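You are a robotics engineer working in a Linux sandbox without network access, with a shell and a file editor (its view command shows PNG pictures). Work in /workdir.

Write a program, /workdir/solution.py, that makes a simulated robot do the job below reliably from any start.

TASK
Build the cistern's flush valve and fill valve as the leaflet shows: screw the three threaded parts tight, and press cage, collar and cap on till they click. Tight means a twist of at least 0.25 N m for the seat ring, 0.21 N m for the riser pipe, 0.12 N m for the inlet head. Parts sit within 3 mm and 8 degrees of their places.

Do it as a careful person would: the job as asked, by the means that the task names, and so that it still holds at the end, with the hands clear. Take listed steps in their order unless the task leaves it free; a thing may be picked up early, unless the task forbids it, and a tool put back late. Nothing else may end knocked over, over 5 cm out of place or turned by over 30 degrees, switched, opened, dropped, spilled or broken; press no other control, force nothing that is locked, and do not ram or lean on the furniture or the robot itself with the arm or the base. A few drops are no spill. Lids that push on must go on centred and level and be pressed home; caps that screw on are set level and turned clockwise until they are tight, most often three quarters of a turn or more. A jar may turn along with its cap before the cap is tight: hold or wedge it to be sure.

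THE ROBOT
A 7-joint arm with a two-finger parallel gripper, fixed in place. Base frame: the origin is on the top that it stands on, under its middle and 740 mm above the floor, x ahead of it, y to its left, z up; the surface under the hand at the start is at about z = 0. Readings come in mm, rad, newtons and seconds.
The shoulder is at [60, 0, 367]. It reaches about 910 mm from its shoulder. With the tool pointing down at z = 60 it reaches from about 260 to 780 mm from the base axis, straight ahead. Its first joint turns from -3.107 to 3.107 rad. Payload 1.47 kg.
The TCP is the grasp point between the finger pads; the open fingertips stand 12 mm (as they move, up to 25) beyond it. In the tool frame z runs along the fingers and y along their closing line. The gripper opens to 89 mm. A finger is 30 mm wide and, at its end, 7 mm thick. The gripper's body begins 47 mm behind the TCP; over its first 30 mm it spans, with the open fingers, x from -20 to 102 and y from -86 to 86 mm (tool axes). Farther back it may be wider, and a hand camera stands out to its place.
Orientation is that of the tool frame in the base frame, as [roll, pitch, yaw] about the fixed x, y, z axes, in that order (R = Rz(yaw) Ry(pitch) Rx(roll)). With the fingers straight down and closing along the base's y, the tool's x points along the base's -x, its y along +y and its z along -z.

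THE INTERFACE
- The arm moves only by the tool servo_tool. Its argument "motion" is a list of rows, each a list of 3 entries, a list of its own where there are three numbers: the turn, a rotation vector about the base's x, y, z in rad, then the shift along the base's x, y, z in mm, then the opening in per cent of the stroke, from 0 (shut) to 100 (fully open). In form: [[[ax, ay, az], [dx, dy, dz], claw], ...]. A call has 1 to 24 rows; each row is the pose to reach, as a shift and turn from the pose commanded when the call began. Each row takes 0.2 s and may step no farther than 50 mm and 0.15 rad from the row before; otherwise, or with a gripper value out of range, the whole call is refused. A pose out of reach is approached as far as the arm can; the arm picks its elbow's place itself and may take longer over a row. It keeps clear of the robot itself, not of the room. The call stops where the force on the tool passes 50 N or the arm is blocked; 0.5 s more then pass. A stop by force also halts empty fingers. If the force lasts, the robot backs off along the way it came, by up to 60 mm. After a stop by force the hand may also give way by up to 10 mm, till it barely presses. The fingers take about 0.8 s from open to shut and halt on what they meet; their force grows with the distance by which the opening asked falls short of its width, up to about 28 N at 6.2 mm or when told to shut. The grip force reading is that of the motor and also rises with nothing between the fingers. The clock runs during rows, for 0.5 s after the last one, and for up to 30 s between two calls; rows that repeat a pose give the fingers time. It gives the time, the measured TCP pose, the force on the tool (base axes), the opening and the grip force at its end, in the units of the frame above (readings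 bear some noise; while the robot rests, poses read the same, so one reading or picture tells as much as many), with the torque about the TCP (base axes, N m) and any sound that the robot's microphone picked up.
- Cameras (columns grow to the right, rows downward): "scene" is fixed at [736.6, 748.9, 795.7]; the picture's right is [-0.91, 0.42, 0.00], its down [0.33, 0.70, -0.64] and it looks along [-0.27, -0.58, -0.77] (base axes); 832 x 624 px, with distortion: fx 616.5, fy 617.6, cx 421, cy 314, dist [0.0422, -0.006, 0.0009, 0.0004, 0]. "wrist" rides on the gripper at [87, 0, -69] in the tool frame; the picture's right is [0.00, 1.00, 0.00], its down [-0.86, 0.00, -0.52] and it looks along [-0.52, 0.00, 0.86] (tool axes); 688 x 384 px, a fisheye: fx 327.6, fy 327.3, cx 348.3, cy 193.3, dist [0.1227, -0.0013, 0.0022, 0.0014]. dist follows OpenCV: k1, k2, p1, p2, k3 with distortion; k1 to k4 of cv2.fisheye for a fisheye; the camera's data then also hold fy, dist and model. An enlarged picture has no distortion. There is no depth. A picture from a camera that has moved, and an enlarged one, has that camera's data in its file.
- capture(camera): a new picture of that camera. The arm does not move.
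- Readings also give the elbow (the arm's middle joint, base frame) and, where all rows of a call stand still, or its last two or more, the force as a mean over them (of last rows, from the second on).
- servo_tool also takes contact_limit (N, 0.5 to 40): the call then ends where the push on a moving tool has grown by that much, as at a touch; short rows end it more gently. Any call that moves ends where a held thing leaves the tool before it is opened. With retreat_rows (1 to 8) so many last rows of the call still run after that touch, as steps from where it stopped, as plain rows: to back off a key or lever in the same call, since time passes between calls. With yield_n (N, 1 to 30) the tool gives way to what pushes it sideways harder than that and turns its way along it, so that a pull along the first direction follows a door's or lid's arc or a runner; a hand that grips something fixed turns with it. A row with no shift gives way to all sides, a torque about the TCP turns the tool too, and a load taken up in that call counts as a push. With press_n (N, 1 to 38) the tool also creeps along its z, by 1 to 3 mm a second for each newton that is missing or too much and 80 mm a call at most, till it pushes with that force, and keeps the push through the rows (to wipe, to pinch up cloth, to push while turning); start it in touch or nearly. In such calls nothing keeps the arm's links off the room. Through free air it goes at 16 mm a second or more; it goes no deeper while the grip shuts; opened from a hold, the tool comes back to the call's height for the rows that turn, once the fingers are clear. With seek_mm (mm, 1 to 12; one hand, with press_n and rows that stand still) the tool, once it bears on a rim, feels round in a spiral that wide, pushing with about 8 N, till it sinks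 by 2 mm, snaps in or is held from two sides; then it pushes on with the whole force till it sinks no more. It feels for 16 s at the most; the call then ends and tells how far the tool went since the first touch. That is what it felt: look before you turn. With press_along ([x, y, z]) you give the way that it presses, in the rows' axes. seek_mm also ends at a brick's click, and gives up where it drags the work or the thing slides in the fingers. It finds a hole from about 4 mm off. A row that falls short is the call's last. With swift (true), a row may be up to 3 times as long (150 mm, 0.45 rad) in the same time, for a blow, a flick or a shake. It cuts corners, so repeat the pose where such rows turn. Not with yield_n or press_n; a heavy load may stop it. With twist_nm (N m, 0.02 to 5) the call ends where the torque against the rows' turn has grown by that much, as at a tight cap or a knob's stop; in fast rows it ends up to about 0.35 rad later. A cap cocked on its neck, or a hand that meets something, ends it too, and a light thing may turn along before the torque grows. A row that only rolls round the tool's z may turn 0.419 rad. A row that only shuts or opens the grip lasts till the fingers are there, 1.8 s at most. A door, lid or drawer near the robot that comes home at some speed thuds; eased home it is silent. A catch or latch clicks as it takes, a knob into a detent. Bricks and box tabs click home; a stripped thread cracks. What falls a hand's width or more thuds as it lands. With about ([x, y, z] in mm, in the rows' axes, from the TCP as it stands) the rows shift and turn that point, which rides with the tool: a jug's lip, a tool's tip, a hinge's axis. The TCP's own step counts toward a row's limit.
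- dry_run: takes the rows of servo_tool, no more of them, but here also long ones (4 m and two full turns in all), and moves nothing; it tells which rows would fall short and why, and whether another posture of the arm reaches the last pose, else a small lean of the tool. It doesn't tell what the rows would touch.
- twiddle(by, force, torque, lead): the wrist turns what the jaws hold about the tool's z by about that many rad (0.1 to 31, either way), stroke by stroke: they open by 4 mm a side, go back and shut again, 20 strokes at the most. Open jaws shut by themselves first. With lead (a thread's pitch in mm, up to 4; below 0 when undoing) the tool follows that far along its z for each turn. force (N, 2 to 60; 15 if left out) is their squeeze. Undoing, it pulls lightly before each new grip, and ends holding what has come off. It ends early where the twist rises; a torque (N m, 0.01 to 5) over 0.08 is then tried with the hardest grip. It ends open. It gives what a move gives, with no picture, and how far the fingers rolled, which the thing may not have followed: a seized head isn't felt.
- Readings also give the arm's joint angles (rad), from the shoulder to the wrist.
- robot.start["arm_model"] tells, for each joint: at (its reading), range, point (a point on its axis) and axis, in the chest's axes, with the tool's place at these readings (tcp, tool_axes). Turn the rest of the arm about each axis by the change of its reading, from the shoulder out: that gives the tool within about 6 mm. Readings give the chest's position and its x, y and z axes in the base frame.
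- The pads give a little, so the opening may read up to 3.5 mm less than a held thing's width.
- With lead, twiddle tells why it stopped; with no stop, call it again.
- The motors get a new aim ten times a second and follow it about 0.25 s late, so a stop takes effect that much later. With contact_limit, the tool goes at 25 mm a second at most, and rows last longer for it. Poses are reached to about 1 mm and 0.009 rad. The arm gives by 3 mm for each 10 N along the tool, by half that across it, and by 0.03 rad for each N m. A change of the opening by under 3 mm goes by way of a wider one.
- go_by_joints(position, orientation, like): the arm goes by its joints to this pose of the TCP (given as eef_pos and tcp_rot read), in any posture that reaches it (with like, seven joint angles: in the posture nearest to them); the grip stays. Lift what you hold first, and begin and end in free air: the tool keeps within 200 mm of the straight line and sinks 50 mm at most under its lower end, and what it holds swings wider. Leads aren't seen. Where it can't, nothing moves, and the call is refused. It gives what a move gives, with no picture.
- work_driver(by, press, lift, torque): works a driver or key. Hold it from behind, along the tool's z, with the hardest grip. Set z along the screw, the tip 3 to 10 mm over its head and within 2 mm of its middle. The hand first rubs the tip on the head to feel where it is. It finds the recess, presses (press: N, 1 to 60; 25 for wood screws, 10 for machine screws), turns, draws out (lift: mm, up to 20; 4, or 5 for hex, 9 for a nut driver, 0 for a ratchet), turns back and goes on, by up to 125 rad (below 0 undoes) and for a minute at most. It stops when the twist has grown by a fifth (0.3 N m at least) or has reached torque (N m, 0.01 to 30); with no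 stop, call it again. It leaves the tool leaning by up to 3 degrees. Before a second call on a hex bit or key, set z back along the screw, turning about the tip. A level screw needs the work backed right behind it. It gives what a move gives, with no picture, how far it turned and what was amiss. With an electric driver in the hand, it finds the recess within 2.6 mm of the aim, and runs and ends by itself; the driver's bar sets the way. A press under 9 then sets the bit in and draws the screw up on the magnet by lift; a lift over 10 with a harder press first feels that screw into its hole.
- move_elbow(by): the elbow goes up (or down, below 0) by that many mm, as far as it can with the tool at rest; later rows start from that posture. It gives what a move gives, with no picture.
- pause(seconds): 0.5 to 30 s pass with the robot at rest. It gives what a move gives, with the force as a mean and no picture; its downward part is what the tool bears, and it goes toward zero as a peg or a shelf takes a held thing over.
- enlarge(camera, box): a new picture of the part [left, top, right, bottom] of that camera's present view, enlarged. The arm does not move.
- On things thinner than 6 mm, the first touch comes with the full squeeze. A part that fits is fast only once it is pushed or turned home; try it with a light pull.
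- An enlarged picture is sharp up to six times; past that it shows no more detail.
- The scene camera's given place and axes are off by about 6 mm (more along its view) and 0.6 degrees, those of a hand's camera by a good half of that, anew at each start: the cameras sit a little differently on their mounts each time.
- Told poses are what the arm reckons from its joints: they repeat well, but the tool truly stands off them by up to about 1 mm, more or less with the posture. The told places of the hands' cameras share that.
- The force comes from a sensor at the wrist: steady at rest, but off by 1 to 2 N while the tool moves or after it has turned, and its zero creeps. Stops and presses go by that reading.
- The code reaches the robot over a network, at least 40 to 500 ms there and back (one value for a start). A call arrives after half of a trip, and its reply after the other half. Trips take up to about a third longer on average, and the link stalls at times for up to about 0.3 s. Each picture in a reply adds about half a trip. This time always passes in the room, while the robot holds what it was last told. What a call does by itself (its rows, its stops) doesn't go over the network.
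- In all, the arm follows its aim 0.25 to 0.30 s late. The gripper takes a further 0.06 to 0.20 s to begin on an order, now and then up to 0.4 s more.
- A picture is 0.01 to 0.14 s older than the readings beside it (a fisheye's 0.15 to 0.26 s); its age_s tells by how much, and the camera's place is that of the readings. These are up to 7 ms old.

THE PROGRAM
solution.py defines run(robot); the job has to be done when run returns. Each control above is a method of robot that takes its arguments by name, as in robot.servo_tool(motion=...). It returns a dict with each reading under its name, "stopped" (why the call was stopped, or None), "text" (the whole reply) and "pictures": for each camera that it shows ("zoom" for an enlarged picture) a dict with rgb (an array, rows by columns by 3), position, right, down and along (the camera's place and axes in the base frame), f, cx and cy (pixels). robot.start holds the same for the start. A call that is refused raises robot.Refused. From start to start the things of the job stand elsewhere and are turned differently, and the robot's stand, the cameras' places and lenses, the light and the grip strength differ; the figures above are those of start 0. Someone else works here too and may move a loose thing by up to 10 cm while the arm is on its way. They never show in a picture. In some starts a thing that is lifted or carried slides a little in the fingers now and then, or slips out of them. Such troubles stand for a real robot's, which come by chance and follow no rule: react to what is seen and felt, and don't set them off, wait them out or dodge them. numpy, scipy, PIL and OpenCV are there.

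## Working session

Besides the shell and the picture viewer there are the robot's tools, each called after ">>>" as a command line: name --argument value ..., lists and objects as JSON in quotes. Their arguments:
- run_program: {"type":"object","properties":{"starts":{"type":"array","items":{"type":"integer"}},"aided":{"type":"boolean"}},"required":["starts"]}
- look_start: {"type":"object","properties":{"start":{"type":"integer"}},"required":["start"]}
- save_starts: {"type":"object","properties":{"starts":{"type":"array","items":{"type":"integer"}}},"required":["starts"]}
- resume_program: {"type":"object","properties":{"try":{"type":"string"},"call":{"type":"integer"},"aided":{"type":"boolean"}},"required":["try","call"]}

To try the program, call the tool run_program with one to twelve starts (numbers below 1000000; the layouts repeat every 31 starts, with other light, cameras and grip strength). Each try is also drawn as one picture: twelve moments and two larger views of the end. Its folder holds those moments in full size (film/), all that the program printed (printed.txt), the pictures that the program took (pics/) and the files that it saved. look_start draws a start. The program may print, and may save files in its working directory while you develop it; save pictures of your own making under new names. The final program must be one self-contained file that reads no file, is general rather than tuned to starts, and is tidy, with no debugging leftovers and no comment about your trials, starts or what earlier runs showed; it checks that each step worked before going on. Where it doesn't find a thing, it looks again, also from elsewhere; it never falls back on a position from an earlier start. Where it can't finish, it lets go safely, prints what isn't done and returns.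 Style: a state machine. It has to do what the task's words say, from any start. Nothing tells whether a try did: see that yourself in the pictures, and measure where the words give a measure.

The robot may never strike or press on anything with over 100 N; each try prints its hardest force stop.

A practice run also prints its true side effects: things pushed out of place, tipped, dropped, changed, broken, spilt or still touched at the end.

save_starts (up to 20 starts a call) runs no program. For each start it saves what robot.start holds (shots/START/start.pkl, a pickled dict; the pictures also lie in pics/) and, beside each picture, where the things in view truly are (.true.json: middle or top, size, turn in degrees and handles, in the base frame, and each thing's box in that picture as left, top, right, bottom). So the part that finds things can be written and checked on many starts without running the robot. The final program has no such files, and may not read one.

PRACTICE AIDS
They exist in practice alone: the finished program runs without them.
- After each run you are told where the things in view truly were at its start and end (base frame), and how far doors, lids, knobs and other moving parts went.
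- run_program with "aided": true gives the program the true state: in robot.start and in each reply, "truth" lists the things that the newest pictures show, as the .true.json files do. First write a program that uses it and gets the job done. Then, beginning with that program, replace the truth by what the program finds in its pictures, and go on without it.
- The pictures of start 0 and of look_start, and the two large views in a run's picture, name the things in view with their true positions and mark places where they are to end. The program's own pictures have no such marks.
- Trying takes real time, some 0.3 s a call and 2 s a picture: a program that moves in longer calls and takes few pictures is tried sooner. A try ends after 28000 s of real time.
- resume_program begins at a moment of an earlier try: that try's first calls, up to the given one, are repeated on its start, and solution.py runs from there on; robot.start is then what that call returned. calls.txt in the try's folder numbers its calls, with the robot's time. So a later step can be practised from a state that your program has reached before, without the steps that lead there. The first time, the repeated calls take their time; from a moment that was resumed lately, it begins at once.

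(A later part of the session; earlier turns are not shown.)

>>> run_program --starts '[114,116,119,122,123,138,124,126,133,149,141,130]'

```text
start 114: the program ran to its end; ended at 1283 s after 911 calls; force stops 0; side effects: none; picture: runs/035_start114/film.png
truly, at the start (base frame, mm): outlet gasket middle [521.0, -61.0, 4.0], turned -8.0 degrees; flush seal middle [465.0, 282.0, 4.0], turned -44.0 degrees; overflow tube middle [239.0, 58.0, 75.0], turned -178.0 degrees; flush float middle [221.0, 166.0, 13.0], turned -110.0 degrees; inlet washer middle [310.0, -79.0, 4.0], turned -10.0 degrees; fill float middle [346.0, -245.0, 22.0], turned -79.0 degrees; inlet filter middle [346.0, -30.0, 15.0], turned 173.0 degrees; diaphragm middle [254.0, -271.0, 8.0], turned 32.0 degrees; seat ring middle [696.0, 206.0, 14.0], turned 150.0 degrees; guide cage middle [633.0, 139.0, 47.0], turned 75.0 degrees; overflow collar middle [698.0, 433.0, 14.0], turned -50.0 degrees; riser pipe middle [231.0, -182.0, 81.0], turned -122.0 degrees; inlet head middle [405.0, -76.0, 19.0], turned -68.0 degrees; head cap middle [276.0, -14.0, 11.0], turned -13.0 degrees; leaflet middle [631.0, -177.0, 133.0], turned -135.0 degrees; peg block middle [231.0, -182.0, 20.0], turned -122.0 degrees
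truly, at the end (base frame, mm): outlet gasket middle [450.0, 123.0, 34.0], turned 16.0 degrees; flush seal middle [450.0, 124.0, 59.0], turned -62.0 degrees; overflow tube middle [449.0, 124.0, 128.0], turned -178.0 degrees; flush float middle [221.0, 166.0, 13.0], turned -110.0 degrees; inlet washer middle [368.0, 43.0, 34.0], turned -81.0 degrees; fill float middle [368.0, 42.0, 116.0], turned -31.0 degrees; inlet filter middle [346.0, -30.0, 15.0], turned 173.0 degrees; diaphragm middle [254.0, -271.0, 8.0], turned 32.0 degrees; seat ring middle [449.0, 124.0, 52.0], turned -149.0 degrees; guide cage middle [633.0, 139.0, 47.0], turned 75.0 degrees; overflow collar middle [560.0, 360.0, 14.0], turned -49.0 degrees; riser pipe middle [368.0, 42.0, 105.0], turned -6.0 degrees; inlet head middle [381.0, -121.0, 19.0], turned -78.0 degrees; head cap middle [120.0, -300.0, 11.0], turned -119.0 degrees
850 Setback: the inlet filter is not where it was.
890 Setback: the inlet filter is not where it was.
925 Setback: the inlet filter is not where it was.
963 Setback: the inlet filter is not where it was.
1003 Setback: the inlet filter is not where it was.
1029 Setback: the inlet filter is not where it was.
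1055 Setback: the inlet filter is not where it was.
1093 Setback: the inlet filter is not where it was.
1133 Setback: the inlet filter is not where it was.
1159 Setback: the inlet filter is not where it was.
1195 Setback: the inlet filter is not where it was.
1238 Setback: the inlet filter is not where it was.
1276 Setback: the inlet filter is not where it was.
1283 Not done: the inlet filter.
1283 Not done: the flush float.
1283 Not done: the inlet head.
1283 Not done: the guide cage.
1283 Not done: the diaphragm.
1283 Not done: the overflow collar.
1283 Not done: the head cap.

start 116: the program ran to its end; ended at 867 s after 616 calls; force stops 0; side effects: none; picture: runs/035_start116/film.png
truly, at the start (base frame, mm): outlet gasket middle [704.0, 302.0, 4.0], turned -1.0 degrees; flush seal middle [539.0, 445.0, 4.0], turned 58.0 degrees; overflow tube middle [421.0, -215.0, 75.0], turned -159.0 degrees; flush float middle [582.0, 19.0, 13.0], turned -46.0 degrees; inlet washer middle [478.0, -94.0, 4.0], turned -87.0 degrees; fill float middle [353.0, 177.0, 22.0], turned 165.0 degrees; inlet filter middle [255.0, -146.0, 15.0], turned 139.0 degrees; diaphragm middle [230.0, -408.0, 8.0], turned 22.0 degrees; seat ring middle [617.0, 118.0, 14.0], turned -82.0 degrees; guide cage middle [523.0, 223.0, 47.0], turned 172.0 degrees; overflow collar middle [762.0, 387.0, 14.0], turned 163.0 degrees; riser pipe middle [287.0, -211.0, 81.0], turned -123.0 degrees; inlet head middle [441.0, -311.0, 19.0], turned -31.0 degrees; head cap middle [408.0, -122.0, 11.0], turned 69.0 degrees; peg block middle [287.0, -211.0, 20.0], turned -123.0 degrees; leaflet middle [711.0, -182.0, 133.0], turned -135.0 degrees
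truly, at the end (base frame, mm): outlet gasket middle [484.0, 88.0, 34.0], turned -14.0 degrees; flush seal middle [485.0, 88.0, 59.0], turned 23.0 degrees; overflow tube middle [485.0, 89.0, 128.0], turned -116.0 degrees; inlet washer middle [404.0, 7.0, 34.0], turned -76.0 degrees; fill float middle [404.0, 7.0, 116.0], turned 134.0 degrees; seat ring middle [484.0, 88.0, 52.0], turned -21.0 degrees; guide cage middle [484.0, 88.0, 103.0], turned 158.0 degrees; overflow collar middle [485.0, 89.0, 207.0], turned 146.0 degrees; riser pipe middle [403.0, 7.0, 105.0], turned -17.0 degrees; inlet head middle [403.0, 7.0, 176.0], turned 84.0 degrees; head cap middle [403.0, 7.0, 197.0], turned 90.0 degrees; peg block middle [287.0, -211.0, 20.0], turned -123.0 degrees
398 Setback: the fingers did not shut on the flush seal.
866 Both valves are built.

start 119: the program ran to its end; ended at 857 s after 610 calls; force stops 0; side effects: none; picture: runs/035_start119/film.png
truly, at the start (base frame, mm): outlet gasket middle [378.0, 196.0, 4.0], turned -53.0 degrees; flush seal middle [705.0, 330.0, 4.0], turned 12.0 degrees; overflow tube middle [494.0, -101.0, 75.0], turned -150.0 degrees; flush float middle [593.0, -15.0, 13.0], turned -40.0 degrees; inlet washer middle [667.0, 20.0, 4.0], turned 151.0 degrees; fill float middle [385.0, -258.0, 22.0], turned 47.0 degrees; inlet filter middle [315.0, -282.0, 15.0], turned -37.0 degrees; diaphragm middle [289.0, -6.0, 8.0], turned 178.0 degrees; seat ring middle [814.0, 295.0, 14.0], turned -39.0 degrees; guide cage middle [686.0, 184.0, 47.0], turned -146.0 degrees; overflow collar middle [630.0, 422.0, 14.0], turned 88.0 degrees; riser pipe middle [360.0, -151.0, 81.0], turned -139.0 degrees; inlet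 head middle [328.0, -74.0, 19.0], turned -100.0 degrees; head cap middle [127.0, -249.0, 11.0], turned 164.0 degrees; peg block middle [360.0, -151.0, 20.0], turned -139.0 degrees
truly, at the end (base frame, mm): outlet gasket middle [520.0, 123.0, 34.0], turned -71.0 degrees; flush seal middle [521.0, 123.0, 59.0], turned -1.0 degrees; overflow tube middle [521.0, 123.0, 128.0], turned -122.0 degrees; inlet washer middle [439.0, 42.0, 34.0], turned 152.0 degrees; fill float middle [439.0, 42.0, 116.0], turned 92.0 degrees; seat ring middle [520.0, 124.0, 52.0], turned 15.0 degrees; guide cage middle [520.0, 124.0, 103.0], turned -147.0 degrees; overflow collar middle [521.0, 123.0, 207.0], turned 67.0 degrees; riser pipe middle [438.0, 42.0, 105.0], turned -46.0 degrees; inlet head middle [438.0, 42.0, 176.0], turned -3.0 degrees; head cap middle [438.0, 42.0, 197.0], turned -115.0 degrees; peg block middle [359.0, -151.0, 20.0], turned -139.0 degrees
857 Both valves are built.

start 122: the program ran to its end; ended at 839 s after 588 calls; force stops 0; side effects: none; picture: runs/035_start122/film.png
truly, at the start (base frame, mm): outlet gasket middle [691.0, 268.0, 4.0], turned 26.0 degrees; flush seal middle [600.0, 195.0, 4.0], turned -15.0 degrees; overflow tube middle [447.0, -285.0, 16.0], turned -149.0 degrees; flush float middle [790.0, 218.0, 13.0], turned 60.0 degrees; inlet washer middle [555.0, 1.0, 4.0], turned -3.0 degrees; fill float middle [265.0, 75.0, 22.0], turned 44.0 degrees; inlet filter middle [477.0, -18.0, 15.0], turned 41.0 degrees; diaphragm middle [177.0, -263.0, 8.0], turned -126.0 degrees; seat ring middle [490.0, 357.0, 14.0], turned 140.0 degrees; guide cage middle [412.0, 239.0, 47.0], turned 49.0 degrees; overflow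 collar middle [754.0, 152.0, 14.0], turned -137.0 degrees; riser pipe middle [317.0, -212.0, 81.0], turned -144.0 degrees; inlet head middle [465.0, -127.0, 19.0], turned 43.0 degrees; head cap middle [203.0, -128.0, 11.0], turned -66.0 degrees
truly, at the end (base frame, mm): outlet gasket middle [485.0, 88.0, 34.0], turned 14.0 degrees; flush seal middle [485.0, 89.0, 59.0], turned -22.0 degrees; overflow tube middle [485.0, 88.0, 128.0], turned -48.0 degrees; inlet washer middle [403.0, 7.0, 34.0], turned -4.0 degrees; fill float middle [403.0, 6.0, 116.0], turned 24.0 degrees; seat ring middle [484.0, 88.0, 52.0], turned 174.0 degrees; guide cage middle [484.0, 88.0, 103.0], turned 27.0 degrees; overflow collar middle [485.0, 88.0, 207.0], turned -138.0 degrees; riser pipe middle [403.0, 7.0, 105.0], turned -44.0 degrees; inlet head middle [403.0, 7.0, 176.0], turned 135.0 degrees; head cap middle [403.0, 7.0, 197.0], turned -23.0 degrees; peg block middle [317.0, -212.0, 20.0], turned -144.0 degrees
840 Both valves are built.

start 123: the program ran to its end; ended at 884 s after 567 calls; force stops 0; side effects: none; picture: runs/035_start123/film.png
truly, at the start (base frame, mm): outlet gasket middle [558.0, -406.0, 4.0], turned 97.0 degrees; flush seal middle [505.0, -109.0, 4.0], turned -149.0 degrees; overflow tube middle [188.0, -142.0, 75.0], turned -8.0 degrees; flush float middle [679.0, -306.0, 13.0], turned -130.0 degrees; inlet washer middle [381.0, -131.0, 4.0], turned -106.0 degrees; fill float middle [118.0, -205.0, 22.0], turned -91.0 degrees; inlet filter middle [292.0, -436.0, 15.0], turned -34.0 degrees; diaphragm middle [-177.0, -441.0, 8.0], turned -121.0 degrees; seat ring middle [286.0, -160.0, 14.0], turned 150.0 degrees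; guide cage middle [605.0, -75.0, 47.0], turned 26.0 degrees; overflow collar middle [471.0, -233.0, 14.0], turned -104.0 degrees; riser pipe middle [-24.0, -343.0, 81.0], turned -165.0 degrees; inlet head middle [207.0, -389.0, 19.0], turned 159.0 degrees; head cap middle [48.0, -472.0, 11.0], turned 173.0 degrees; leaflet middle [322.0, -620.0, 133.0], turned 176.0 degrees; peg block middle [-24.0, -343.0, 20.0], turned -165.0 degrees
truly, at the end (base frame, mm): outlet gasket middle [355.0, -280.0, 34.0], turned 92.0 degrees; flush seal middle [355.0, -280.0, 59.0], turned -179.0 degrees; overflow tube middle [355.0, -280.0, 128.0], turned -4.0 degrees; inlet washer middle [240.0, -280.0, 34.0], turned -135.0 degrees; fill float middle [239.0, -281.0, 116.0], turned -74.0 degrees; seat ring middle [355.0, -280.0, 52.0], turned -158.0 degrees; guide cage middle [355.0, -280.0, 103.0], turned -10.0 degrees; overflow collar middle [355.0, -280.0, 207.0], turned -118.0 degrees; riser pipe middle [240.0, -280.0, 105.0], turned -59.0 degrees; inlet head middle [240.0, -280.0, 176.0], turned -114.0 degrees; head cap middle [240.0, -280.0, 197.0], turned -153.0 degrees; peg block middle [-23.0, -343.0, 20.0], turned -165.0 degrees
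112 Setback: the fingers did not shut on the inlet washer.
884 Both valves are built.

start 138: the program ran to its end; ended at 860 s after 625 calls; force stops 0; side effects: none; picture: runs/035_start138/film.png
truly, at the start (base frame, mm): outlet gasket middle [355.0, 157.0, 4.0], turned -164.0 degrees; flush seal middle [545.0, 20.0, 4.0], turned -148.0 degrees; overflow tube middle [399.0, -236.0, 75.0], turned -160.0 degrees; flush float middle [497.0, 283.0, 13.0], turned -122.0 degrees; inlet washer middle [295.0, 47.0, 4.0], turned -59.0 degrees; fill float middle [230.0, 118.0, 22.0], turned -140.0 degrees; inlet filter middle [262.0, -29.0, 15.0], turned -124.0 degrees; diaphragm middle [244.0, -135.0, 8.0], turned -47.0 degrees; seat ring middle [816.0, 146.0, 14.0], turned 93.0 degrees; guide cage middle [736.0, 304.0, 47.0], turned -151.0 degrees; overflow collar middle [386.0, 322.0, 14.0], turned 72.0 degrees; riser pipe middle [270.0, -254.0, 81.0], turned -131.0 degrees; inlet head middle [410.0, -333.0, 19.0], turned 172.0 degrees; head cap middle [96.0, -168.0, 11.0], turned 17.0 degrees
truly, at the end (base frame, mm): outlet gasket middle [449.0, 53.0, 34.0], turned 176.0 degrees; overflow tube middle [449.0, 52.0, 128.0], turned -117.0 degrees; fill float middle [368.0, -29.0, 116.0], turned 180.0 degrees; seat ring middle [449.0, 53.0, 52.0], turned 151.0 degrees; guide cage middle [449.0, 53.0, 103.0], turned -173.0 degrees; overflow collar middle [449.0, 52.0, 207.0], turned 35.0 degrees; riser pipe middle [368.0, -28.0, 105.0], turned -25.0 degrees; inlet head middle [368.0, -28.0, 176.0], turned -75.0 degrees; head cap middle [368.0, -28.0, 197.0], turned 60.0 degrees; peg block middle [270.0, -254.0, 20.0], turned -131.0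 degrees
95 Setback: the guide cage slipped out of the fingers.
860 Both valves are built.

start 124: the program ran to its end; ended at 885 s after 604 calls; force stops 0; side effects: none; picture: runs/035_start124/film.png
truly, at the start (base frame, mm): outlet gasket middle [504.0, 271.0, 4.0], turned -15.0 degrees; flush seal middle [548.0, 521.0, 4.0], turned 44.0 degrees; overflow tube middle [152.0, -245.0, 75.0], turned -55.0 degrees; flush float middle [645.0, 376.0, 13.0], turned 165.0 degrees; inlet washer middle [301.0, -126.0, 4.0], turned 35.0 degrees; fill float middle [441.0, -217.0, 22.0], turned -117.0 degrees; inlet filter middle [292.0, 121.0, 15.0], turned -26.0 degrees; diaphragm middle [230.0, 16.0, 8.0], turned 120.0 degrees; seat ring middle [798.0, 176.0, 14.0], turned 74.0 degrees; guide cage middle [629.0, 6.0, 47.0], turned -64.0 degrees; overflow collar middle [493.0, 402.0, 14.0], turned -123.0 degrees; riser pipe middle [375.0, -134.0, 81.0], turned -135.0 degrees; inlet head middle [201.0, -110.0, 19.0], turned 116.0 degrees; head cap middle [256.0, -284.0, 11.0], turned -161.0 degrees
truly, at the end (base frame, mm): outlet gasket middle [556.0, 159.0, 34.0], turned -28.0 degrees; flush seal middle [555.0, 160.0, 59.0], turned 13.0 degrees; overflow tube middle [555.0, 159.0, 128.0], turned 32.0 degrees; inlet washer middle [474.0, 77.0, 34.0], turned 70.0 degrees; fill float middle [474.0, 78.0, 116.0], turned -78.0 degrees; seat ring middle [555.0, 159.0, 52.0], turned 140.0 degrees; guide cage middle [555.0, 159.0, 103.0], turned -47.0 degrees; overflow collar middle [555.0, 159.0, 207.0], turned -149.0 degrees; riser pipe middle [474.0, 78.0, 105.0], turned -41.0 degrees; inlet head middle [474.0, 78.0, 176.0], turned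 -121.0 degrees; head cap middle [474.0, 78.0, 197.0], turned -96.0 degrees; peg block middle [375.0, -134.0, 20.0], turned -135.0 degrees
885 Both valves are built.

start 126: the program ran to its end; ended at 875 s after 606 calls; force stops 0; side effects: none; picture: runs/035_start126/film.png
truly, at the start (base frame, mm): outlet gasket middle [539.0, -1.0, 4.0], turned 144.0 degrees; flush seal middle [403.0, 134.0, 4.0], turned 54.0 degrees; overflow tube middle [353.0, 51.0, 16.0], turned 169.0 degrees; flush float middle [392.0, 222.0, 13.0], turned 121.0 degrees; inlet washer middle [317.0, 178.0, 4.0], turned -77.0 degrees; fill float middle [183.0, 151.0, 22.0], turned -148.0 degrees; inlet filter middle [237.0, -228.0, 15.0], turned 50.0 degrees; diaphragm middle [302.0, 82.0, 8.0], turned 24.0 degrees; seat ring middle [638.0, 412.0, 14.0], turned -49.0 degrees; guide cage middle [670.0, 267.0, 47.0], turned 102.0 degrees; overflow collar middle [736.0, 203.0, 14.0], turned 175.0 degrees; riser pipe middle [252.0, -108.0, 81.0], turned -124.0 degrees; inlet head middle [160.0, -299.0, 19.0], turned 22.0 degrees; head cap middle [401.0, -143.0, 11.0], turned -80.0 degrees; leaflet middle [676.0, -138.0, 133.0], turned -123.0 degrees; peg block middle [252.0, -108.0, 20.0], turned -124.0 degrees
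truly, at the end (base frame, mm): outlet gasket middle [520.0, 123.0, 34.0], turned 159.0 degrees; overflow tube middle [520.0, 124.0, 128.0], turned 46.0 degrees; inlet washer middle [439.0, 42.0, 34.0], turned -110.0 degrees; fill float middle [438.0, 43.0, 116.0], turned 167.0 degrees; seat ring middle [520.0, 124.0, 52.0], turned -8.0 degrees; guide cage middle [520.0, 124.0, 103.0], turned 93.0 degrees; overflow collar middle [520.0, 124.0, 207.0], turned 172.0 degrees; riser pipe middle [438.0, 42.0, 105.0], turned -28.0 degrees; inlet head middle [438.0, 42.0, 176.0], turned 174.0 degrees; head cap middle [438.0, 42.0, 197.0], turned -50.0 degrees; peg block middle [252.0, -108.0, 20.0], turned -124.0 degrees
108 Setback: the fingers did not shut on the flush seal.
875 Both valves are built.

start 133: the program ran to its end; ended at 1181 s after 641 calls; force stops 0; side effects: none; picture: runs/035_start133/film.png
truly, at the start (base frame, mm): outlet gasket middle [648.0, 107.0, 4.0], turned -136.0 degrees; flush seal middle [566.0, 237.0, 4.0], turned -98.0 degrees; overflow tube middle [386.0, -199.0, 75.0], turned 25.0 degrees; flush float middle [679.0, 237.0, 13.0], turned -55.0 degrees; inlet washer middle [377.0, 244.0, 4.0], turned 51.0 degrees; fill float middle [263.0, 67.0, 22.0], turned 115.0 degrees; inlet filter middle [302.0, -360.0, 8.0], turned 54.0 degrees; diaphragm middle [299.0, -281.0, 8.0], turned 4.0 degrees; seat ring middle [607.0, 330.0, 14.0], turned 45.0 degrees; guide cage middle [544.0, -9.0, 47.0], turned -99.0 degrees; overflow collar middle [752.0, 307.0, 14.0], turned -45.0 degrees; riser pipe middle [308.0, -152.0, 81.0], turned -121.0 degrees; inlet head middle [332.0, 136.0, 19.0], turned 154.0 degrees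; leaflet middle [718.0, -108.0, 133.0], turned -135.0 degrees
truly, at the end (base frame, mm): outlet gasket middle [521.0, 124.0, 34.0], turned -131.0 degrees; flush seal middle [520.0, 123.0, 59.0], turned -106.0 degrees; overflow tube middle [520.0, 123.0, 128.0], turned 75.0 degrees; inlet washer middle [439.0, 42.0, 34.0], turned 16.0 degrees; fill float middle [438.0, 43.0, 116.0], turned 102.0 degrees; seat ring middle [520.0, 124.0, 52.0], turned 88.0 degrees; guide cage middle [520.0, 124.0, 103.0], turned -60.0 degrees; overflow collar middle [520.0, 123.0, 207.0], turned -46.0 degrees; riser pipe middle [438.0, 42.0, 105.0], turned -24.0 degrees; inlet head middle [438.0, 42.0, 176.0], turned -152.0 degrees; head cap middle [438.0, 42.0, 197.0], turned -136.0 degrees; peg block middle [308.0, -151.0, 20.0], turned -121.0 degrees
159 Setback: the guide cage slipped out of the fingers.
616 Setback: the flush seal is not where it was.
1180 Both valves are built.

start 149: the program ran to its end; ended at 816 s after 602 calls; force stops 0; side effects: none; picture: runs/035_start149/film.png
truly, at the start (base frame, mm): outlet gasket middle [743.0, 292.0, 4.0], turned 99.0 degrees; flush seal middle [700.0, 443.0, 4.0], turned -117.0 degrees; overflow tube middle [624.0, 56.0, 75.0], turned -62.0 degrees; flush float middle [485.0, 17.0, 13.0], turned -47.0 degrees; inlet washer middle [282.0, 164.0, 4.0], turned 162.0 degrees; fill float middle [177.0, -258.0, 22.0], turned -23.0 degrees; inlet filter middle [351.0, -16.0, 15.0], turned 169.0 degrees; diaphragm middle [351.0, 111.0, 8.0], turned 153.0 degrees; seat ring middle [405.0, 279.0, 14.0], turned -64.0 degrees; guide cage middle [642.0, 360.0, 47.0], turned -24.0 degrees; overflow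 collar middle [658.0, 574.0, 14.0], turned -27.0 degrees; riser pipe middle [253.0, 11.0, 81.0], turned -142.0 degrees; inlet head middle [390.0, -65.0, 19.0], turned -134.0 degrees; head cap middle [365.0, -139.0, 11.0], turned 92.0 degrees; peg block middle [253.0, 11.0, 20.0], turned -142.0 degrees
truly, at the end (base frame, mm): outlet gasket middle [555.0, 230.0, 34.0], turned 100.0 degrees; flush seal middle [555.0, 230.0, 59.0], turned -112.0 degrees; overflow tube middle [555.0, 229.0, 128.0], turned -42.0 degrees; inlet washer middle [474.0, 148.0, 34.0], turned 141.0 degrees; fill float middle [474.0, 148.0, 116.0], turned 61.0 degrees; seat ring middle [555.0, 230.0, 52.0], turned -15.0 degrees; guide cage middle [555.0, 230.0, 103.0], turned -31.0 degrees; overflow collar middle [555.0, 229.0, 207.0], turned -45.0 degrees; riser pipe middle [474.0, 148.0, 105.0], turned -66.0 degrees; inlet head middle [474.0, 148.0, 176.0], turned -29.0 degrees; head cap middle [474.0, 148.0, 197.0], turned 136.0 degrees; peg block middle [253.0, 11.0, 20.0], turned -142.0 degrees
816 Both valves are built.

start 141: the program ran to its end; ended at 1272 s after 690 calls; force stops 0; side effects: none; picture: runs/035_start141/film.png
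truly, at the start (base frame, mm): outlet gasket middle [145.0, 465.0, 4.0], turned 50.0 degrees; flush seal middle [368.0, 680.0, 4.0], turned 153.0 degrees; overflow tube middle [397.0, 241.0, 75.0], turned -50.0 degrees; flush float middle [418.0, 432.0, 13.0], turned -150.0 degrees; inlet washer middle [233.0, 57.0, 4.0], turned -61.0 degrees; fill float middle [88.0, 273.0, 22.0], turned 85.0 degrees; inlet filter middle [446.0, 94.0, 15.0], turned 21.0 degrees; diaphragm middle [155.0, 192.0, 8.0], turned 8.0 degrees; seat ring middle [173.0, 679.0, 14.0], turned 78.0 degrees; guide cage middle [308.0, 602.0, 47.0], turned -85.0 degrees; overflow collar middle [37.0, 497.0, 14.0], turned -136.0 degrees; riser pipe middle [345.0, 111.0, 81.0], turned -54.0 degrees; inlet head middle [433.0, 320.0, 19.0], turned 139.0 degrees; head cap middle [447.0, -25.0, 11.0], turned 165.0 degrees; peg block middle [345.0, 111.0, 20.0], turned -54.0 degrees
truly, at the end (base frame, mm): outlet gasket middle [280.0, 455.0, 34.0], turned 35.0 degrees; flush seal middle [280.0, 455.0, 59.0], turned 154.0 degrees; overflow tube middle [280.0, 455.0, 128.0], turned -26.0 degrees; inlet washer middle [280.0, 340.0, 34.0], turned -119.0 degrees; fill float middle [280.0, 340.0, 116.0], turned 57.0 degrees; seat ring middle [280.0, 455.0, 52.0], turned 124.0 degrees; guide cage middle [280.0, 455.0, 103.0], turned -89.0 degrees; overflow collar middle [280.0, 455.0, 207.0], turned -166.0 degrees; riser pipe middle [280.0, 340.0, 105.0], turned 42.0 degrees; inlet head middle [280.0, 340.0, 176.0], turned -130.0 degrees; head cap middle [280.0, 340.0, 197.0], turned -133.0 degrees; peg block middle [344.0, 111.0, 20.0], turned -54.0 degrees
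232 Setback: the fingers did not shut on the flush seal.
354 Setback: the inlet washer slipped out of the fingers.
1272 Both valves are built.

start 130: the program ran to its end; ended at 389 s after 241 calls; force stops 0; side effects: none; picture: runs/035_start130/film.png
truly, at the start (base frame, mm): outlet gasket middle [457.0, 214.0, 4.0], turned -33.0 degrees; flush seal middle [238.0, 319.0, 4.0], turned 141.0 degrees; overflow tube middle [182.0, -201.0, 75.0], turned -171.0 degrees; flush float middle [349.0, 319.0, 13.0], turned -49.0 degrees; inlet washer middle [106.0, -234.0, 4.0], turned 61.0 degrees; fill float middle [253.0, -325.0, 22.0], turned 86.0 degrees; inlet filter middle [227.0, -261.0, 15.0], turned -68.0 degrees; diaphragm middle [420.0, -528.0, 8.0], turned -1.0 degrees; seat ring middle [504.0, 321.0, 14.0], turned 157.0 degrees; guide cage middle [268.0, 118.0, 47.0], turned -94.0 degrees; overflow collar middle [180.0, 77.0, 14.0], turned 180.0 degrees; riser pipe middle [328.0, -343.0, 81.0], turned -95.0 degrees; inlet head middle [498.0, -457.0, 19.0], turned 106.0 degrees; head cap middle [416.0, -177.0, 11.0], turned 6.0 degrees; leaflet middle [581.0, -88.0, 133.0], turned -98.0 degrees
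truly, at the end (base frame, mm): outlet gasket middle [280.0, -45.0, 34.0], turned -73.0 degrees; flush seal middle [238.0, 319.0, 4.0], turned 141.0 degrees; overflow tube middle [99.0, -279.0, 75.0], turned 166.0 degrees; flush float middle [349.0, 319.0, 13.0], turned -49.0 degrees; inlet washer middle [106.0, -234.0, 4.0], turned 61.0 degrees; fill float middle [253.0, -325.0, 22.0], turned 86.0 degrees; inlet filter middle [227.0, -261.0, 15.0], turned -68.0 degrees; diaphragm middle [420.0, -528.0, 8.0], turned -1.0 degrees; seat ring middle [504.0, 321.0, 14.0], turned 157.0 degrees; guide cage middle [268.0, 118.0, 47.0], turned -94.0 degrees; overflow collar middle [140.0, 320.0, 14.0], turned -92.0 degrees; riser pipe middle [328.0, -343.0, 81.0], turned -95.0 degrees; inlet head middle [498.0, -457.0, 19.0], turned 106.0 degrees; head cap middle [416.0, -177.0, 11.0], turned 6.0 degrees; leaflet middle [581.0, -88.0, 133.0], turned -98.0 degrees
188 Setback: the hand cannot get at the inlet washer.
199 Setback: the hand cannot get at the inlet washer.
210 Setback: the hand cannot get at the inlet washer.
221 Setback: the hand cannot get at the inlet washer.
232 Setback: the hand cannot get at the inlet washer.
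285 Setback: the hand cannot get at the inlet washer.
293 Setback: the hand cannot get at the inlet washer.
300 Setback: the hand cannot get at the inlet washer.
308 Setback: the hand cannot get at the inlet washer.
316 Setback: the hand cannot get at the inlet washer.
324 Setback: the hand cannot get at the inlet washer.
332 Setback: the hand cannot get at the inlet washer.
340 Setback: the hand cannot get at the inlet washer.
351 Setback: the hand cannot get at the inlet washer.
361 Setback: the hand cannot get at the inlet washer.
369 Setback: the hand cannot get at the inlet washer.
377 Setback: the hand cannot get at the inlet washer.
384 Setback: the hand cannot get at the inlet washer.
389 Not done: the inlet washer.
389 Not done: the seat ring.
389 Not done: the riser pipe.
389 Not done: the flush seal.
389 Not done: the fill float.
389 Not done: the overflow tube.
389 Not done: the inlet filter.
389 Not done: the flush float.
389 Not done: the inlet head.
389 Not done: the guide cage.
389 Not done: the diaphragm.
389 Not done: the overflow collar.
389 Not done: the head cap.
```

```bash
cd /workdir; grep -n -E "filter" runs/035_start114/trace.txt | grep -v -E "=====" | cut -c1-190 | head -14; awk '/PICK inlet filter/{f=1} f' runs/035_start114/trace.txt | cut -c1-190 | head -48
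```

```text
35:  32.0 identify scene inlet filter 0.41 ((inlet filter, 0.52)) [345.26 -31.41 14.5] [0.000 0.000 1.000]  <n022>
52:  68.6 refresh inlet filter (0.78, [0.32 2.2 0]) 
63:  73.1 refresh inlet filter (0.64, [0.002 -0.002 0.000]) 
64:  73.1 identify wrist inlet filter 0.52 ((inlet filter, 0.64)) [346.06 -30.14 14.5] [0.000 0.000 1.000]  <n028>
76:  79.9 refresh inlet filter (0.91, [-0.29 1.59 0]) 
86:  84.0 refresh inlet filter (0.84, [0.22 -1.07 0]) 
102: 113.2 refresh inlet filter (0.71, [0.678 0.366 0.000]) 
109: 117.6 refresh inlet filter None 
118: 122.2 refresh inlet filter (0.70, [0.019 -0.008 0.000]) 
151: 195.8 refresh inlet filter (0.71, [0.079 0.887 0.000]) 
153: 195.8 identify wrist inlet filter 0.60 ((inlet filter, 0.81)) [345.76 -29.31 14.5] [0.000 0.000 1.000]  <n041>
163: 201.8 refresh inlet filter (0.85, [0.148 0.619 0.000]) 
181: 238.4 refresh inlet filter (0.70, [0.000 0.018 0.000]) 
183: 238.4 identify wrist inlet filter 0.81 ((inlet filter, 0.82)) [345.77 -29.57 14.5] [0.000 0.000 1.000]  <n046>
 754.1 ===== PICK inlet filter inlet filter call 530 real 1251 cpu 121
 754.1 grip None 
 754.1 ===== MAKE_ROOM inlet filter inlet filter call 530 real 1252 cpu 121
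 760.2 refresh inlet filter (0.75, [-0.959 0.326 0.000]) 
 760.2 refresh inlet head (0.61, [-1.1 -0.63 0]) 
 760.2 identify wrist inlet filter 0.60 ((inlet filter, 0.86)) [346.03 -29.54 14.5] [0.000 0.000 1.000]  <n091>
 760.2 grip None 
 760.2 ===== PICK inlet filter inlet head call 535 real 1261 cpu 123
 760.2 grip ([341.4 -0.36 30.08 0 0 0], 0.00, 0.00, False, 46.86, 54, -11.20) 
 765.8 refresh diaphragm (0.78, [-0.435 -0.896 0.000]) 
 765.8 refresh inlet head (0.31, [-0.526 0.963 0.000]) 
 765.8 identify wrist inlet head 0.42 ((inlet head, 0.89)) [379.9 -120.57 18.5] [0.000 0.000 1.000]  <n092>
 765.8 refresh inlet filter (0.00, [0.016 -0.011 0.000]) 
 765.8 identify wrist inlet head 0.89 ((inlet head, 0.89)) [379.91 -120.53 18.5] [0.000 0.000 1.000]  <n093>
 765.8 grip ([341.86 -0.36 30.08 0 0 0], 0.00, 0.00, False, 47.16, 54, -19.20) 
 773.6 gripped 37.20 38 27.60 (-0.20, -0.10, -0.10) [-0.110 0.134 0.617] 
 775.1 ===== DECIDE inlet filter inlet head call 547 real 1280 cpu 124
 775.1 ===== SET_DOWN inlet filter inlet head call 547 real 1280 cpu 124
 776.3 in hand [-0.09 -0.28 10.94] [0.008 0.000 -1.000] moved [-0.24 -0.28 -1.26] 0.74  <n094>
 782.1 in hand [0.21 -0.04 11.43] [0.009 0.000 -1.000] moved [0.301 0.242 0.483] 0.74  <n095>
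 789.2 set down [380.71 -119.97 19.08] [-0.000 -0.001 1.000] 0.56 (-0.10, 0.00, 0.20) 
 792.6 ===== DECIDE inlet filter inlet head call 556 real 1311 cpu 130
 792.6 ===== PICK inlet filter inlet filter call 556 real 1311 cpu 130
 792.6 grip None 
 792.6 ===== MAKE_ROOM inlet filter inlet filter call 556 real 1312 cpu 131
 797.9 refresh inlet filter (0.74, [1.28 0.5 0]) 
 797.9 refresh inlet head (0.64, [0.008 0.021 0.000]) 
 797.9 identify wrist inlet filter 0.60 ((inlet filter, 0.87)) [345.99 -29.46 14.5] [0.000 0.000 1.000]  <n096>
 797.9 grip None 
 797.9 ===== PICK inlet filter inlet head call 561 real 1321 cpu 132
 797.9 grip ([342.41 -0.36 30.08 0 0 0], 0.00, 0.00, False, 46.81, 54, -11.20) 
 803.4 refresh diaphragm (0.76, [0.047 -0.000 0.000]) 
 803.4 refresh inlet head (0.33, [0.030 -0.007 0.000]) 
 803.4 identify wrist inlet head 0.43 ((inlet head, 0.90)) [380.61 -120.05 18.5] [0.000 0.000 1.000]  <n097>
 803.4 refresh inlet filter (0.00, [0.030 -0.008 0.000]) 
 803.4 identify wrist inlet head 0.90 ((inlet head, 0.90)) [380.6 -120.03 18.5] [0.000 0.000 1.000]  <n098>
 803.4 grip ([342.33 -0.36 30.08 0 0 0], 0.00, 0.00, False, 46.88, 54, -19.20) 
 810.7 gripped 37.20 38 28.10 (0.20, -0.10, -0.20) [0.501 -0.467 0.217] 
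 812.1 ===== DECIDE inlet filter inlet head call 573 real 1341 cpu 133
 812.1 ===== SET_DOWN inlet filter inlet head call 573 real 1341 cpu 133
 813.4 in hand [-0.92 -0.08 10.66] [0.005 0.002 -1.000] moved [-0.32 -0.08 -1.14] 0.74  <n099>
 818.5 in hand [-0.87 0.03 10.63] [0.006 0.002 -1.000] moved [0.054 0.110 -0.023] 0.75  <n100>
 826.1 set down [380.55 -120.64 19.56] [-0.002 -0.003 1.000] 0.98 (0.00, -0.10, 0.20) 
 829.1 ===== DECIDE inlet filter inlet head call 582 real 1373 cpu 139
 829.1 ===== PICK inlet filter inlet filter call 582 real 1373 cpu 139
 829.1 grip None 
 829.1 ===== MAKE_ROOM inlet filter inlet filter call 582 real 1373 cpu 140
 833.5 refresh inlet filter (0.77, [1.25 0.43 0]) 
```

```bash
cd /workdir; grep -v -E "stub|mount (wrist|scene)" runs/035_start130/trace.txt | cut -c1-170 | sed -n '6,112p' | grep -v -E "DECIDE|in hand"
```

```text
  25.3 leaflet 0.65 [582.46 -78.81 0] -101.06 
  25.3 ===== SURVEY outlet gasket None call 21 real 46 cpu 7
  27.6 identify scene outlet gasket 0.81 ((outlet gasket, 0.83)) [459.59 214.38 4] [0.000 0.000 1.000]  <n009>
  27.6 identify scene inlet washer 0.49 ((inlet washer, 0.24)) [513.79 314.97 4] [0.000 0.000 1.000]  <n010>
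  27.6 identify scene inlet washer 0.33 ((inlet washer, 0.14)) [178.59 81.92 4] [0.000 0.000 1.000]  <n011>
  27.6 identify scene inlet washer 0.26 ((inlet washer, 0.30)) [361.2 313.33 4] [0.000 0.000 1.000]  <n012>
  27.6 identify scene seat ring 0.61 ((seat ring, 0.60)) [506.93 321.29 14] [0.000 0.000 1.000]  <n013>
  27.6 identify scene riser pipe 0.59 ((riser pipe, 0.62)) [328.71 -344.2 81] [0.000 0.000 1.000]  <n014>
  27.6 peg block [328.71 -344.2 0] 83.25 
  27.6 identify scene flush seal 0.88 ((flush seal, 0.86)) [239.23 319.43 3.5] [0.000 0.000 1.000]  <n015>
  27.6 identify scene fill float 0.90 ((fill float, 0.77), (overflow collar, 0.14)) [253.32 -325.86 22] [0.000 0.000 1.000]  <n016>
  27.6 identify scene inlet filter 0.67 ((inlet filter, 0.66)) [227.7 -261.68 14.5] [0.000 0.000 1.000]  <n017>
  27.6 identify scene flush float 0.90 ((flush float, 0.79), (head cap, 0.31)) [351.29 319.26 13] [0.000 0.000 1.000]  <n018>
  27.6 identify scene inlet head 0.33 ((inlet head, 0.21)) [205.46 -308.8 18.5] [0.000 0.000 1.000]  <n019>
  27.6 identify scene inlet head 0.26 ((inlet head, 0.64)) [496.91 -454.06 18.5] [0.000 0.000 1.000]  <n020>
  27.6 identify scene guide cage 0.93 ((guide cage, 0.68)) [269.32 117.44 46.5] [0.000 0.000 1.000]  <n021>
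  27.6 identify scene diaphragm 0.70 ((diaphragm, 0.76)) [420.37 -527.07 8] [0.000 0.000 1.000]  <n022>
  27.6 identify scene overflow collar 0.78 ((fill float, 0.14), (overflow collar, 0.71)) [180.53 76.62 14] [0.000 0.000 1.000]  <n023>
  27.6 identify scene head cap 0.84 ((flush float, 0.30), (head cap, 0.76)) [417.73 -177.46 10.5] [0.000 0.000 1.000]  <n024>
  27.6 identify scene inlet washer 0.74 ((inlet washer, 0.64)) [744.49 101.58 14.33] [0.785 0.006 0.620]  <n025>
  27.6 identify scene overflow tube 0.29 ((overflow tube, 0.20)) [296.97 11.9 46.59] [-1.000 0.007 0.012]  <n026>
  27.6 identify scene overflow tube 0.26 ((overflow tube, 0.19)) [308.26 -208.53 22.36] [-0.984 -0.113 -0.135]  <n027>
  27.6 identify scene overflow tube 0.25 ((overflow tube, 0.14)) [652.63 -651.23 19.14] [-0.857 -0.515 0.002]  <n028>
  96.9 identify wrist overflow tube 0.58 ((overflow tube, 0.73)) [182.96 -201.93 75] [0.000 0.000 1.000]  <n029>
 110.4 ===== PICK outlet gasket overflow tube call 58 real 324 cpu 78
 110.4 grip ([236.42 -1.02 138.89 0 0 0], 0.00, 0.00, False, 60.00, 41, -11.20) 
 116.4 refresh riser pipe None 
 116.4 refresh fill float None 
 116.4 refresh inlet filter (0.96, [0.999 -0.238 0.000]) 
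 116.4 refresh overflow tube (0.65, [0.25 1.35 0]) 
 116.4 identify wrist overflow tube 0.73 ((overflow tube, 0.78)) [183.47 -201.74 75] [0.000 0.000 1.000]  <n033>
 116.4 grip ([236.52 -1.02 138.89 0 0 0], 0.00, 0.00, False, 60.00, 41, -19.20) 
 122.8 gripped 24.90 25 28.30 (-0.30, 0.10, 0.00) [-0.074 -0.064 0.511] 
 124.2 ===== SET_DOWN outlet gasket overflow tube call 69 real 341 cpu 79
 138.2 set down [99.92 -279.7 76.25] [0.008 -0.002 1.000] 1.16 (-0.20, 0.20, 0.40) 
 141.9 ===== PICK outlet gasket overflow collar call 79 real 374 cpu 85
 141.9 grip ([141.45 0.58 39.14 -0.8 0.25 0.25], -0.35, 10.46, True, 15.04, 56, 50.11) 
 148.5 refresh guide cage (0.68, [-0.967 0.535 0.000]) 
 148.5 refresh overflow collar (0.73, [0.185 0.722 0.000]) 
 148.5 grip ([141.99 0.58 39.14 -0.8 0.25 0.25], -0.35, 10.46, True, 13.99, 56, 43.16) 
 151.7 refresh guide cage (0.52, [-0.6 1.72 0]) 
 151.7 refresh overflow collar (0.82, [-0.146 -0.666 0.000]) 
 151.7 identify wrist overflow collar 0.71 ((fill float, 0.09), (overflow collar, 0.86)) [180.69 76.71 14] [0.000 0.000 1.000]  <n036>
 151.7 grip ([141.63 0.58 39.14 -0.8 0.25 0.25], -0.35, 10.46, True, 13.95, 56, 43.20) 
 157.7 gripped 39.90 40 27.60 (0.00, 0.20, 0.00) [0.521 -0.139 -0.144] 
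 159.1 ===== SET_DOWN outlet gasket overflow collar call 94 real 401 cpu 87
 176.5 set down [140.3 318.98 14.48] [0.003 0.003 1.000] 0.41 (-0.10, 0.10, 0.30) 
 179.3 ===== PICK outlet gasket inlet washer call 104 real 443 cpu 92
 179.3 grip None 
 179.3 ===== MAKE_ROOM outlet gasket inlet washer call 104 real 444 cpu 93
 188.3 refresh inlet washer (0.37, [5.51 -16.1 0]) 
 188.3 askew 0.75 [748.32 96.76 15.29] [0.923 -0.006 0.386] 0.00 
 188.3 identify wrist inlet washer 0.64 ((inlet washer, 0.19)) [748.32 96.76 15.29] [0.923 -0.006 0.386]  <n039>
 188.3 grip None 
Setback: the hand cannot get at the inlet washer.
 188.3 ===== RECOVER outlet gasket inlet washer call 110 real 459 cpu 97
 196.0 ===== PICK outlet gasket inlet washer call 112 real 466 cpu 97
 196.0 grip None 
 196.0 ===== MAKE_ROOM outlet gasket inlet washer call 112 real 466 cpu 98
 199.1 refresh inlet washer (0.61, [-2.22 15.21 -0]) 
 199.1 askew 0.56 [747.65 117.44 15.3] [0.924 -0.000 0.382] 0.00 
 199.1 identify wrist inlet washer 0.75 ((inlet washer, 0.49)) [747.65 117.44 15.3] [0.924 -0.000 0.382]  <n040>
 199.1 grip None 
Setback: the hand cannot get at the inlet washer.
 199.1 ===== RECOVER outlet gasket inlet washer call 116 real 479 cpu 101
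 206.5 ===== PICK outlet gasket inlet washer call 118 real 485 cpu 101
 206.5 grip None 
 206.5 ===== MAKE_ROOM outlet gasket inlet washer call 118 real 486 cpu 102
 209.9 refresh inlet washer (0.64, [-1.19 0.75 0]) 
 209.9 askew 0.68 [747.52 118.83 16.37] [0.920 0.000 0.392] 1.09 
 209.9 identify wrist inlet washer 0.56 ((inlet washer, 0.43)) [747.52 118.83 16.37] [0.920 0.000 0.392]  <n041>
 209.9 grip None 
Setback: the hand cannot get at the inlet washer.
 209.9 ===== RECOVER outlet gasket inlet washer call 122 real 498 cpu 106
 217.7 ===== PICK outlet gasket inlet washer call 124 real 504 cpu 106
 217.7 grip None 
 217.7 ===== MAKE_ROOM outlet gasket inlet washer call 124 real 504 cpu 107
 220.8 refresh inlet washer (0.63, [-0.91 15.46 0]) 
 220.8 askew 0.67 [747.94 99.8 15.66] [0.920 0.003 0.391] 0.38 
 220.8 identify wrist inlet washer 0.68 ((inlet washer, 0.54)) [747.94 99.8 15.66] [0.920 0.003 0.391]  <n042>
 220.8 grip None 
Setback: the hand cannot get at the inlet washer.
 220.8 ===== RECOVER outlet gasket inlet washer call 128 real 514 cpu 110
 228.7 ===== PICK outlet gasket inlet washer call 130 real 519 cpu 111
 228.7 grip None 
 228.7 ===== MAKE_ROOM outlet gasket inlet washer call 130 real 520 cpu 111
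 231.7 refresh inlet washer (0.61, [-1.44 -11.28 0]) 
 231.7 askew 0.65 [747.84 115.58 15.29] [0.922 -0.003 0.386] 0.00 
 231.7 identify wrist inlet washer 0.67 ((inlet washer, 0.29)) [747.84 115.58 15.29] [0.922 -0.003 0.386]  <n043>
 231.7 grip None 
Setback: the hand cannot get at the inlet washer.
 231.7 ===== RECOVER outlet gasket inlet washer call 134 real 529 cpu 115
```

```bash
cd /workdir; cat dev/mont.py | head -30; awk '/PICK inlet filter/{f=1} f' runs/035_start114/trace.txt | cut -c1-190 | sed -n 48,100p; sed -n 45,66p runs/035_start114/trace.txt | cut -c1-170
```

```text
import sys,glob
from PIL import Image, ImageDraw
def mont(fs,out,cols=4,w=480,h=None):
    ims=[f if isinstance(f,Image.Image) else Image.open(f).convert('RGB') for f in fs]
    h=h or int(w*ims[0].height/ims[0].width)
    rows=(len(ims)+cols-1)//cols
    M=Image.new('RGB',(cols*w,rows*h))
    for i,im in enumerate(ims):
        s=min(w/im.width,h/im.height); t=im.resize((int(im.width*s),int(im.height*s)),Image.LANCZOS)
        if isinstance(fs[i],str): ImageDraw.Draw(t).text((3,3),fs[i].split('/')[-1],fill=(255,255,0))
        M.paste(t,((i%cols)*w,(i//cols)*h))
    M.save(out,quality=90)
if __name__=='__main__':
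    mont(sys.argv[4:],sys.argv[1],int(sys.argv[2]),int(sys.argv[3]))
 833.5 refresh inlet filter (0.77, [1.25 0.43 0]) 
 833.5 refresh inlet head (0.62, [0.257 0.755 0.000]) 
 833.5 identify wrist inlet filter 0.60 ((inlet filter, 0.87)) [345.96 -29.49 14.5] [0.000 0.000 1.000]  <n101>
 833.5 grip ([277.38 -0.14 43.1 0.82 0.73 -0.68], 1.00, -16.21, False, 2.52, 33, 91.10) 
 833.5 ===== PICK inlet filter inlet filter call 588 real 1387 cpu 141
 833.5 grip ([277.38 -0.14 43.1 0.82 0.73 -0.68], 1.00, -16.21, False, 2.52, 33, 91.10) 
 843.0 refresh inlet head (0.37, [0.925 -0.239 0.000]) 
 843.0 refresh inlet filter (0.84, [1.27 1.03 0]) 
 843.0 identify wrist inlet filter 0.87 ((inlet filter, 0.92)) [346.95 -28.81 14.5] [0.000 0.000 1.000]  <n102>
 843.0 grip None 
 843.0 ===== MAKE_ROOM inlet filter inlet filter call 594 real 1402 cpu 144
 850.3 refresh inlet head (0.55, [-1.94 0.7 0]) 
 850.3 refresh inlet filter (0.00, [-6.55 17.22 0]) 
 850.3 askew 0.13 [333.26 35.92 45.94] [0.100 0.152 0.983] 30.88 
 850.3 identify wrist inlet filter 0.60 ((inlet filter, 0.19)) [341.55 13.17 44.5] [0.000 0.000 -1.000]  <n103>
Setback: the inlet filter is not where it was.
 850.3 ===== RECOVER inlet filter inlet filter call 599 real 1416 cpu 147
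 857.7 ===== DECIDE inlet filter inlet filter call 601 real 1421 cpu 147
 857.7 ===== SEARCH inlet filter inlet filter call 601 real 1421 cpu 147
 865.7 identify scene inlet filter 0.20 ((inlet filter, 0.15)) [53.36 -583.77 14.5] [0.000 0.000 1.000]  <n104>
 870.7 identify wrist inlet filter 0.85 ((inlet filter, 0.80)) [346.36 -30.04 14.5] [0.000 0.000 1.000]  <n105>
 870.7 ===== DECIDE inlet filter inlet filter call 615 real 1442 cpu 149
 870.7 ===== PICK inlet filter inlet filter call 615 real 1442 cpu 149
 870.7 grip ([277.83 -0.14 43.1 0.82 0.73 -0.68], 1.00, -16.21, False, 2.59, 33, 90.88) 
 879.8 refresh inlet head (0.52, [2.26 -1.13 0]) 
 879.8 refresh inlet filter (0.79, [1.29 1.02 0]) 
 879.8 identify wrist inlet filter 0.80 ((inlet filter, 0.94)) [347.17 -29.32 14.5] [0.000 0.000 1.000]  <n106>
 879.8 grip None 
 879.8 ===== MAKE_ROOM inlet filter inlet filter call 621 real 1454 cpu 151
 889.9 refresh inlet head (0.59, [-2.21 -0.52 0]) 
 889.9 refresh inlet filter (0.00, [-6.5 17.26 0]) 
 889.9 askew 0.12 [334.23 36.29 45.51] [0.098 0.155 0.983] 30.45 
 889.9 identify wrist inlet filter 0.60 ((inlet filter, 0.19)) [343.1 12.89 44.5] [0.000 0.000 1.000]  <n107>
Setback: the inlet filter is not where it was.
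 889.9 ===== RECOVER inlet filter inlet filter call 627 real 1468 cpu 155
 897.7 ===== DECIDE inlet filter inlet filter call 629 real 1473 cpu 155
 897.7 ===== SEARCH inlet filter inlet filter call 629 real 1473 cpu 155
 909.8 identify wrist inlet filter 0.87 ((inlet filter, 0.81)) [346.39 -30.14 14.5] [0.000 0.000 1.000]  <n108>
 909.8 ===== DECIDE inlet filter inlet filter call 642 real 1491 cpu 157
 909.8 ===== PICK inlet filter inlet filter call 642 real 1491 cpu 157
 909.8 grip ([277.88 -0.14 43.1 0.82 0.73 -0.68], 1.00, -16.21, False, 2.63, 33, 90.77) 
 917.9 refresh inlet head (0.44, [2.16 1.28 0]) 
 917.9 refresh inlet filter (0.85, [1.01 2.21 0]) 
 917.9 identify wrist inlet filter 0.81 ((inlet filter, 0.92)) [346.86 -29 14.5] [0.000 0.000 1.000]  <n109>
 917.9 grip None 
 917.9 ===== MAKE_ROOM inlet filter inlet filter call 648 real 1502 cpu 159
 925.4 refresh inlet head (0.60, [-2.24 -0.55 0]) 
 925.4 refresh inlet filter (0.00, [-6.5 17.28 0]) 
 925.4 askew 0.11 [333.13 35.72 46.42] [-0.282 0.047 0.958] 31.27 
 925.4 identify wrist inlet filter 0.60 ((inlet filter, 0.19)) [341.05 12.99 44.5] [0.000 0.000 -1.000]  <n110>
Setback: the inlet filter is not where it was.
 925.4 ===== RECOVER inlet filter inlet filter call 653 real 1513 cpu 163
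 933.2 ===== DECIDE inlet filter inlet filter call 655 real 1518 cpu 163
  68.6 refresh outlet gasket None 
  68.6 refresh inlet washer (0.82, [1.01 1.97 0]) 
  68.6 refresh riser pipe (0.36, [2.98 4.18 0]) 
  68.6 refresh fill float (0.87, [0.97 3.27 0]) 
  68.6 refresh overflow tube (0.27, [0.34 1.13 0]) 
  68.6 refresh inlet head (0.68, [0.65 2.82 0]) 
  68.6 refresh head cap (0.91, [1.08 1.71 0]) 
  68.6 refresh inlet filter (0.78, [0.32 2.2 0]) 
  68.6 grip None 
  68.6 ===== MAKE_ROOM outlet gasket inlet filter call 55 real 144 cpu 23
  73.1 refresh outlet gasket (0.87, [-0.16 2.23 0]) 
  73.1 refresh inlet washer (0.79, [0.006 0.006 -0.000]) 
  73.1 refresh riser pipe (0.40, [1.26 1.72 0]) 
  73.1 refresh fill float (0.88, [1.77 1 0]) 
  73.1 refresh overflow tube (0.34, [-0.831 0.587 0.000]) 
  73.1 identify wrist overflow tube 0.41 ((overflow tube, 0.68)) [238.88 57.91 75] [0.000 0.000 1.000]  <n027>
  73.1 refresh inlet head (0.62, [-0.011 0.013 0.000]) 
  73.1 refresh head cap (0.89, [0.015 -0.010 0.000]) 
  73.1 refresh inlet filter (0.64, [0.002 -0.002 0.000]) 
  73.1 identify wrist inlet filter 0.52 ((inlet filter, 0.64)) [346.06 -30.14 14.5] [0.000 0.000 1.000]  <n028>
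  73.1 grip None 
  73.1 ===== PICK outlet gasket inlet washer call 60 real 164 cpu 26
```

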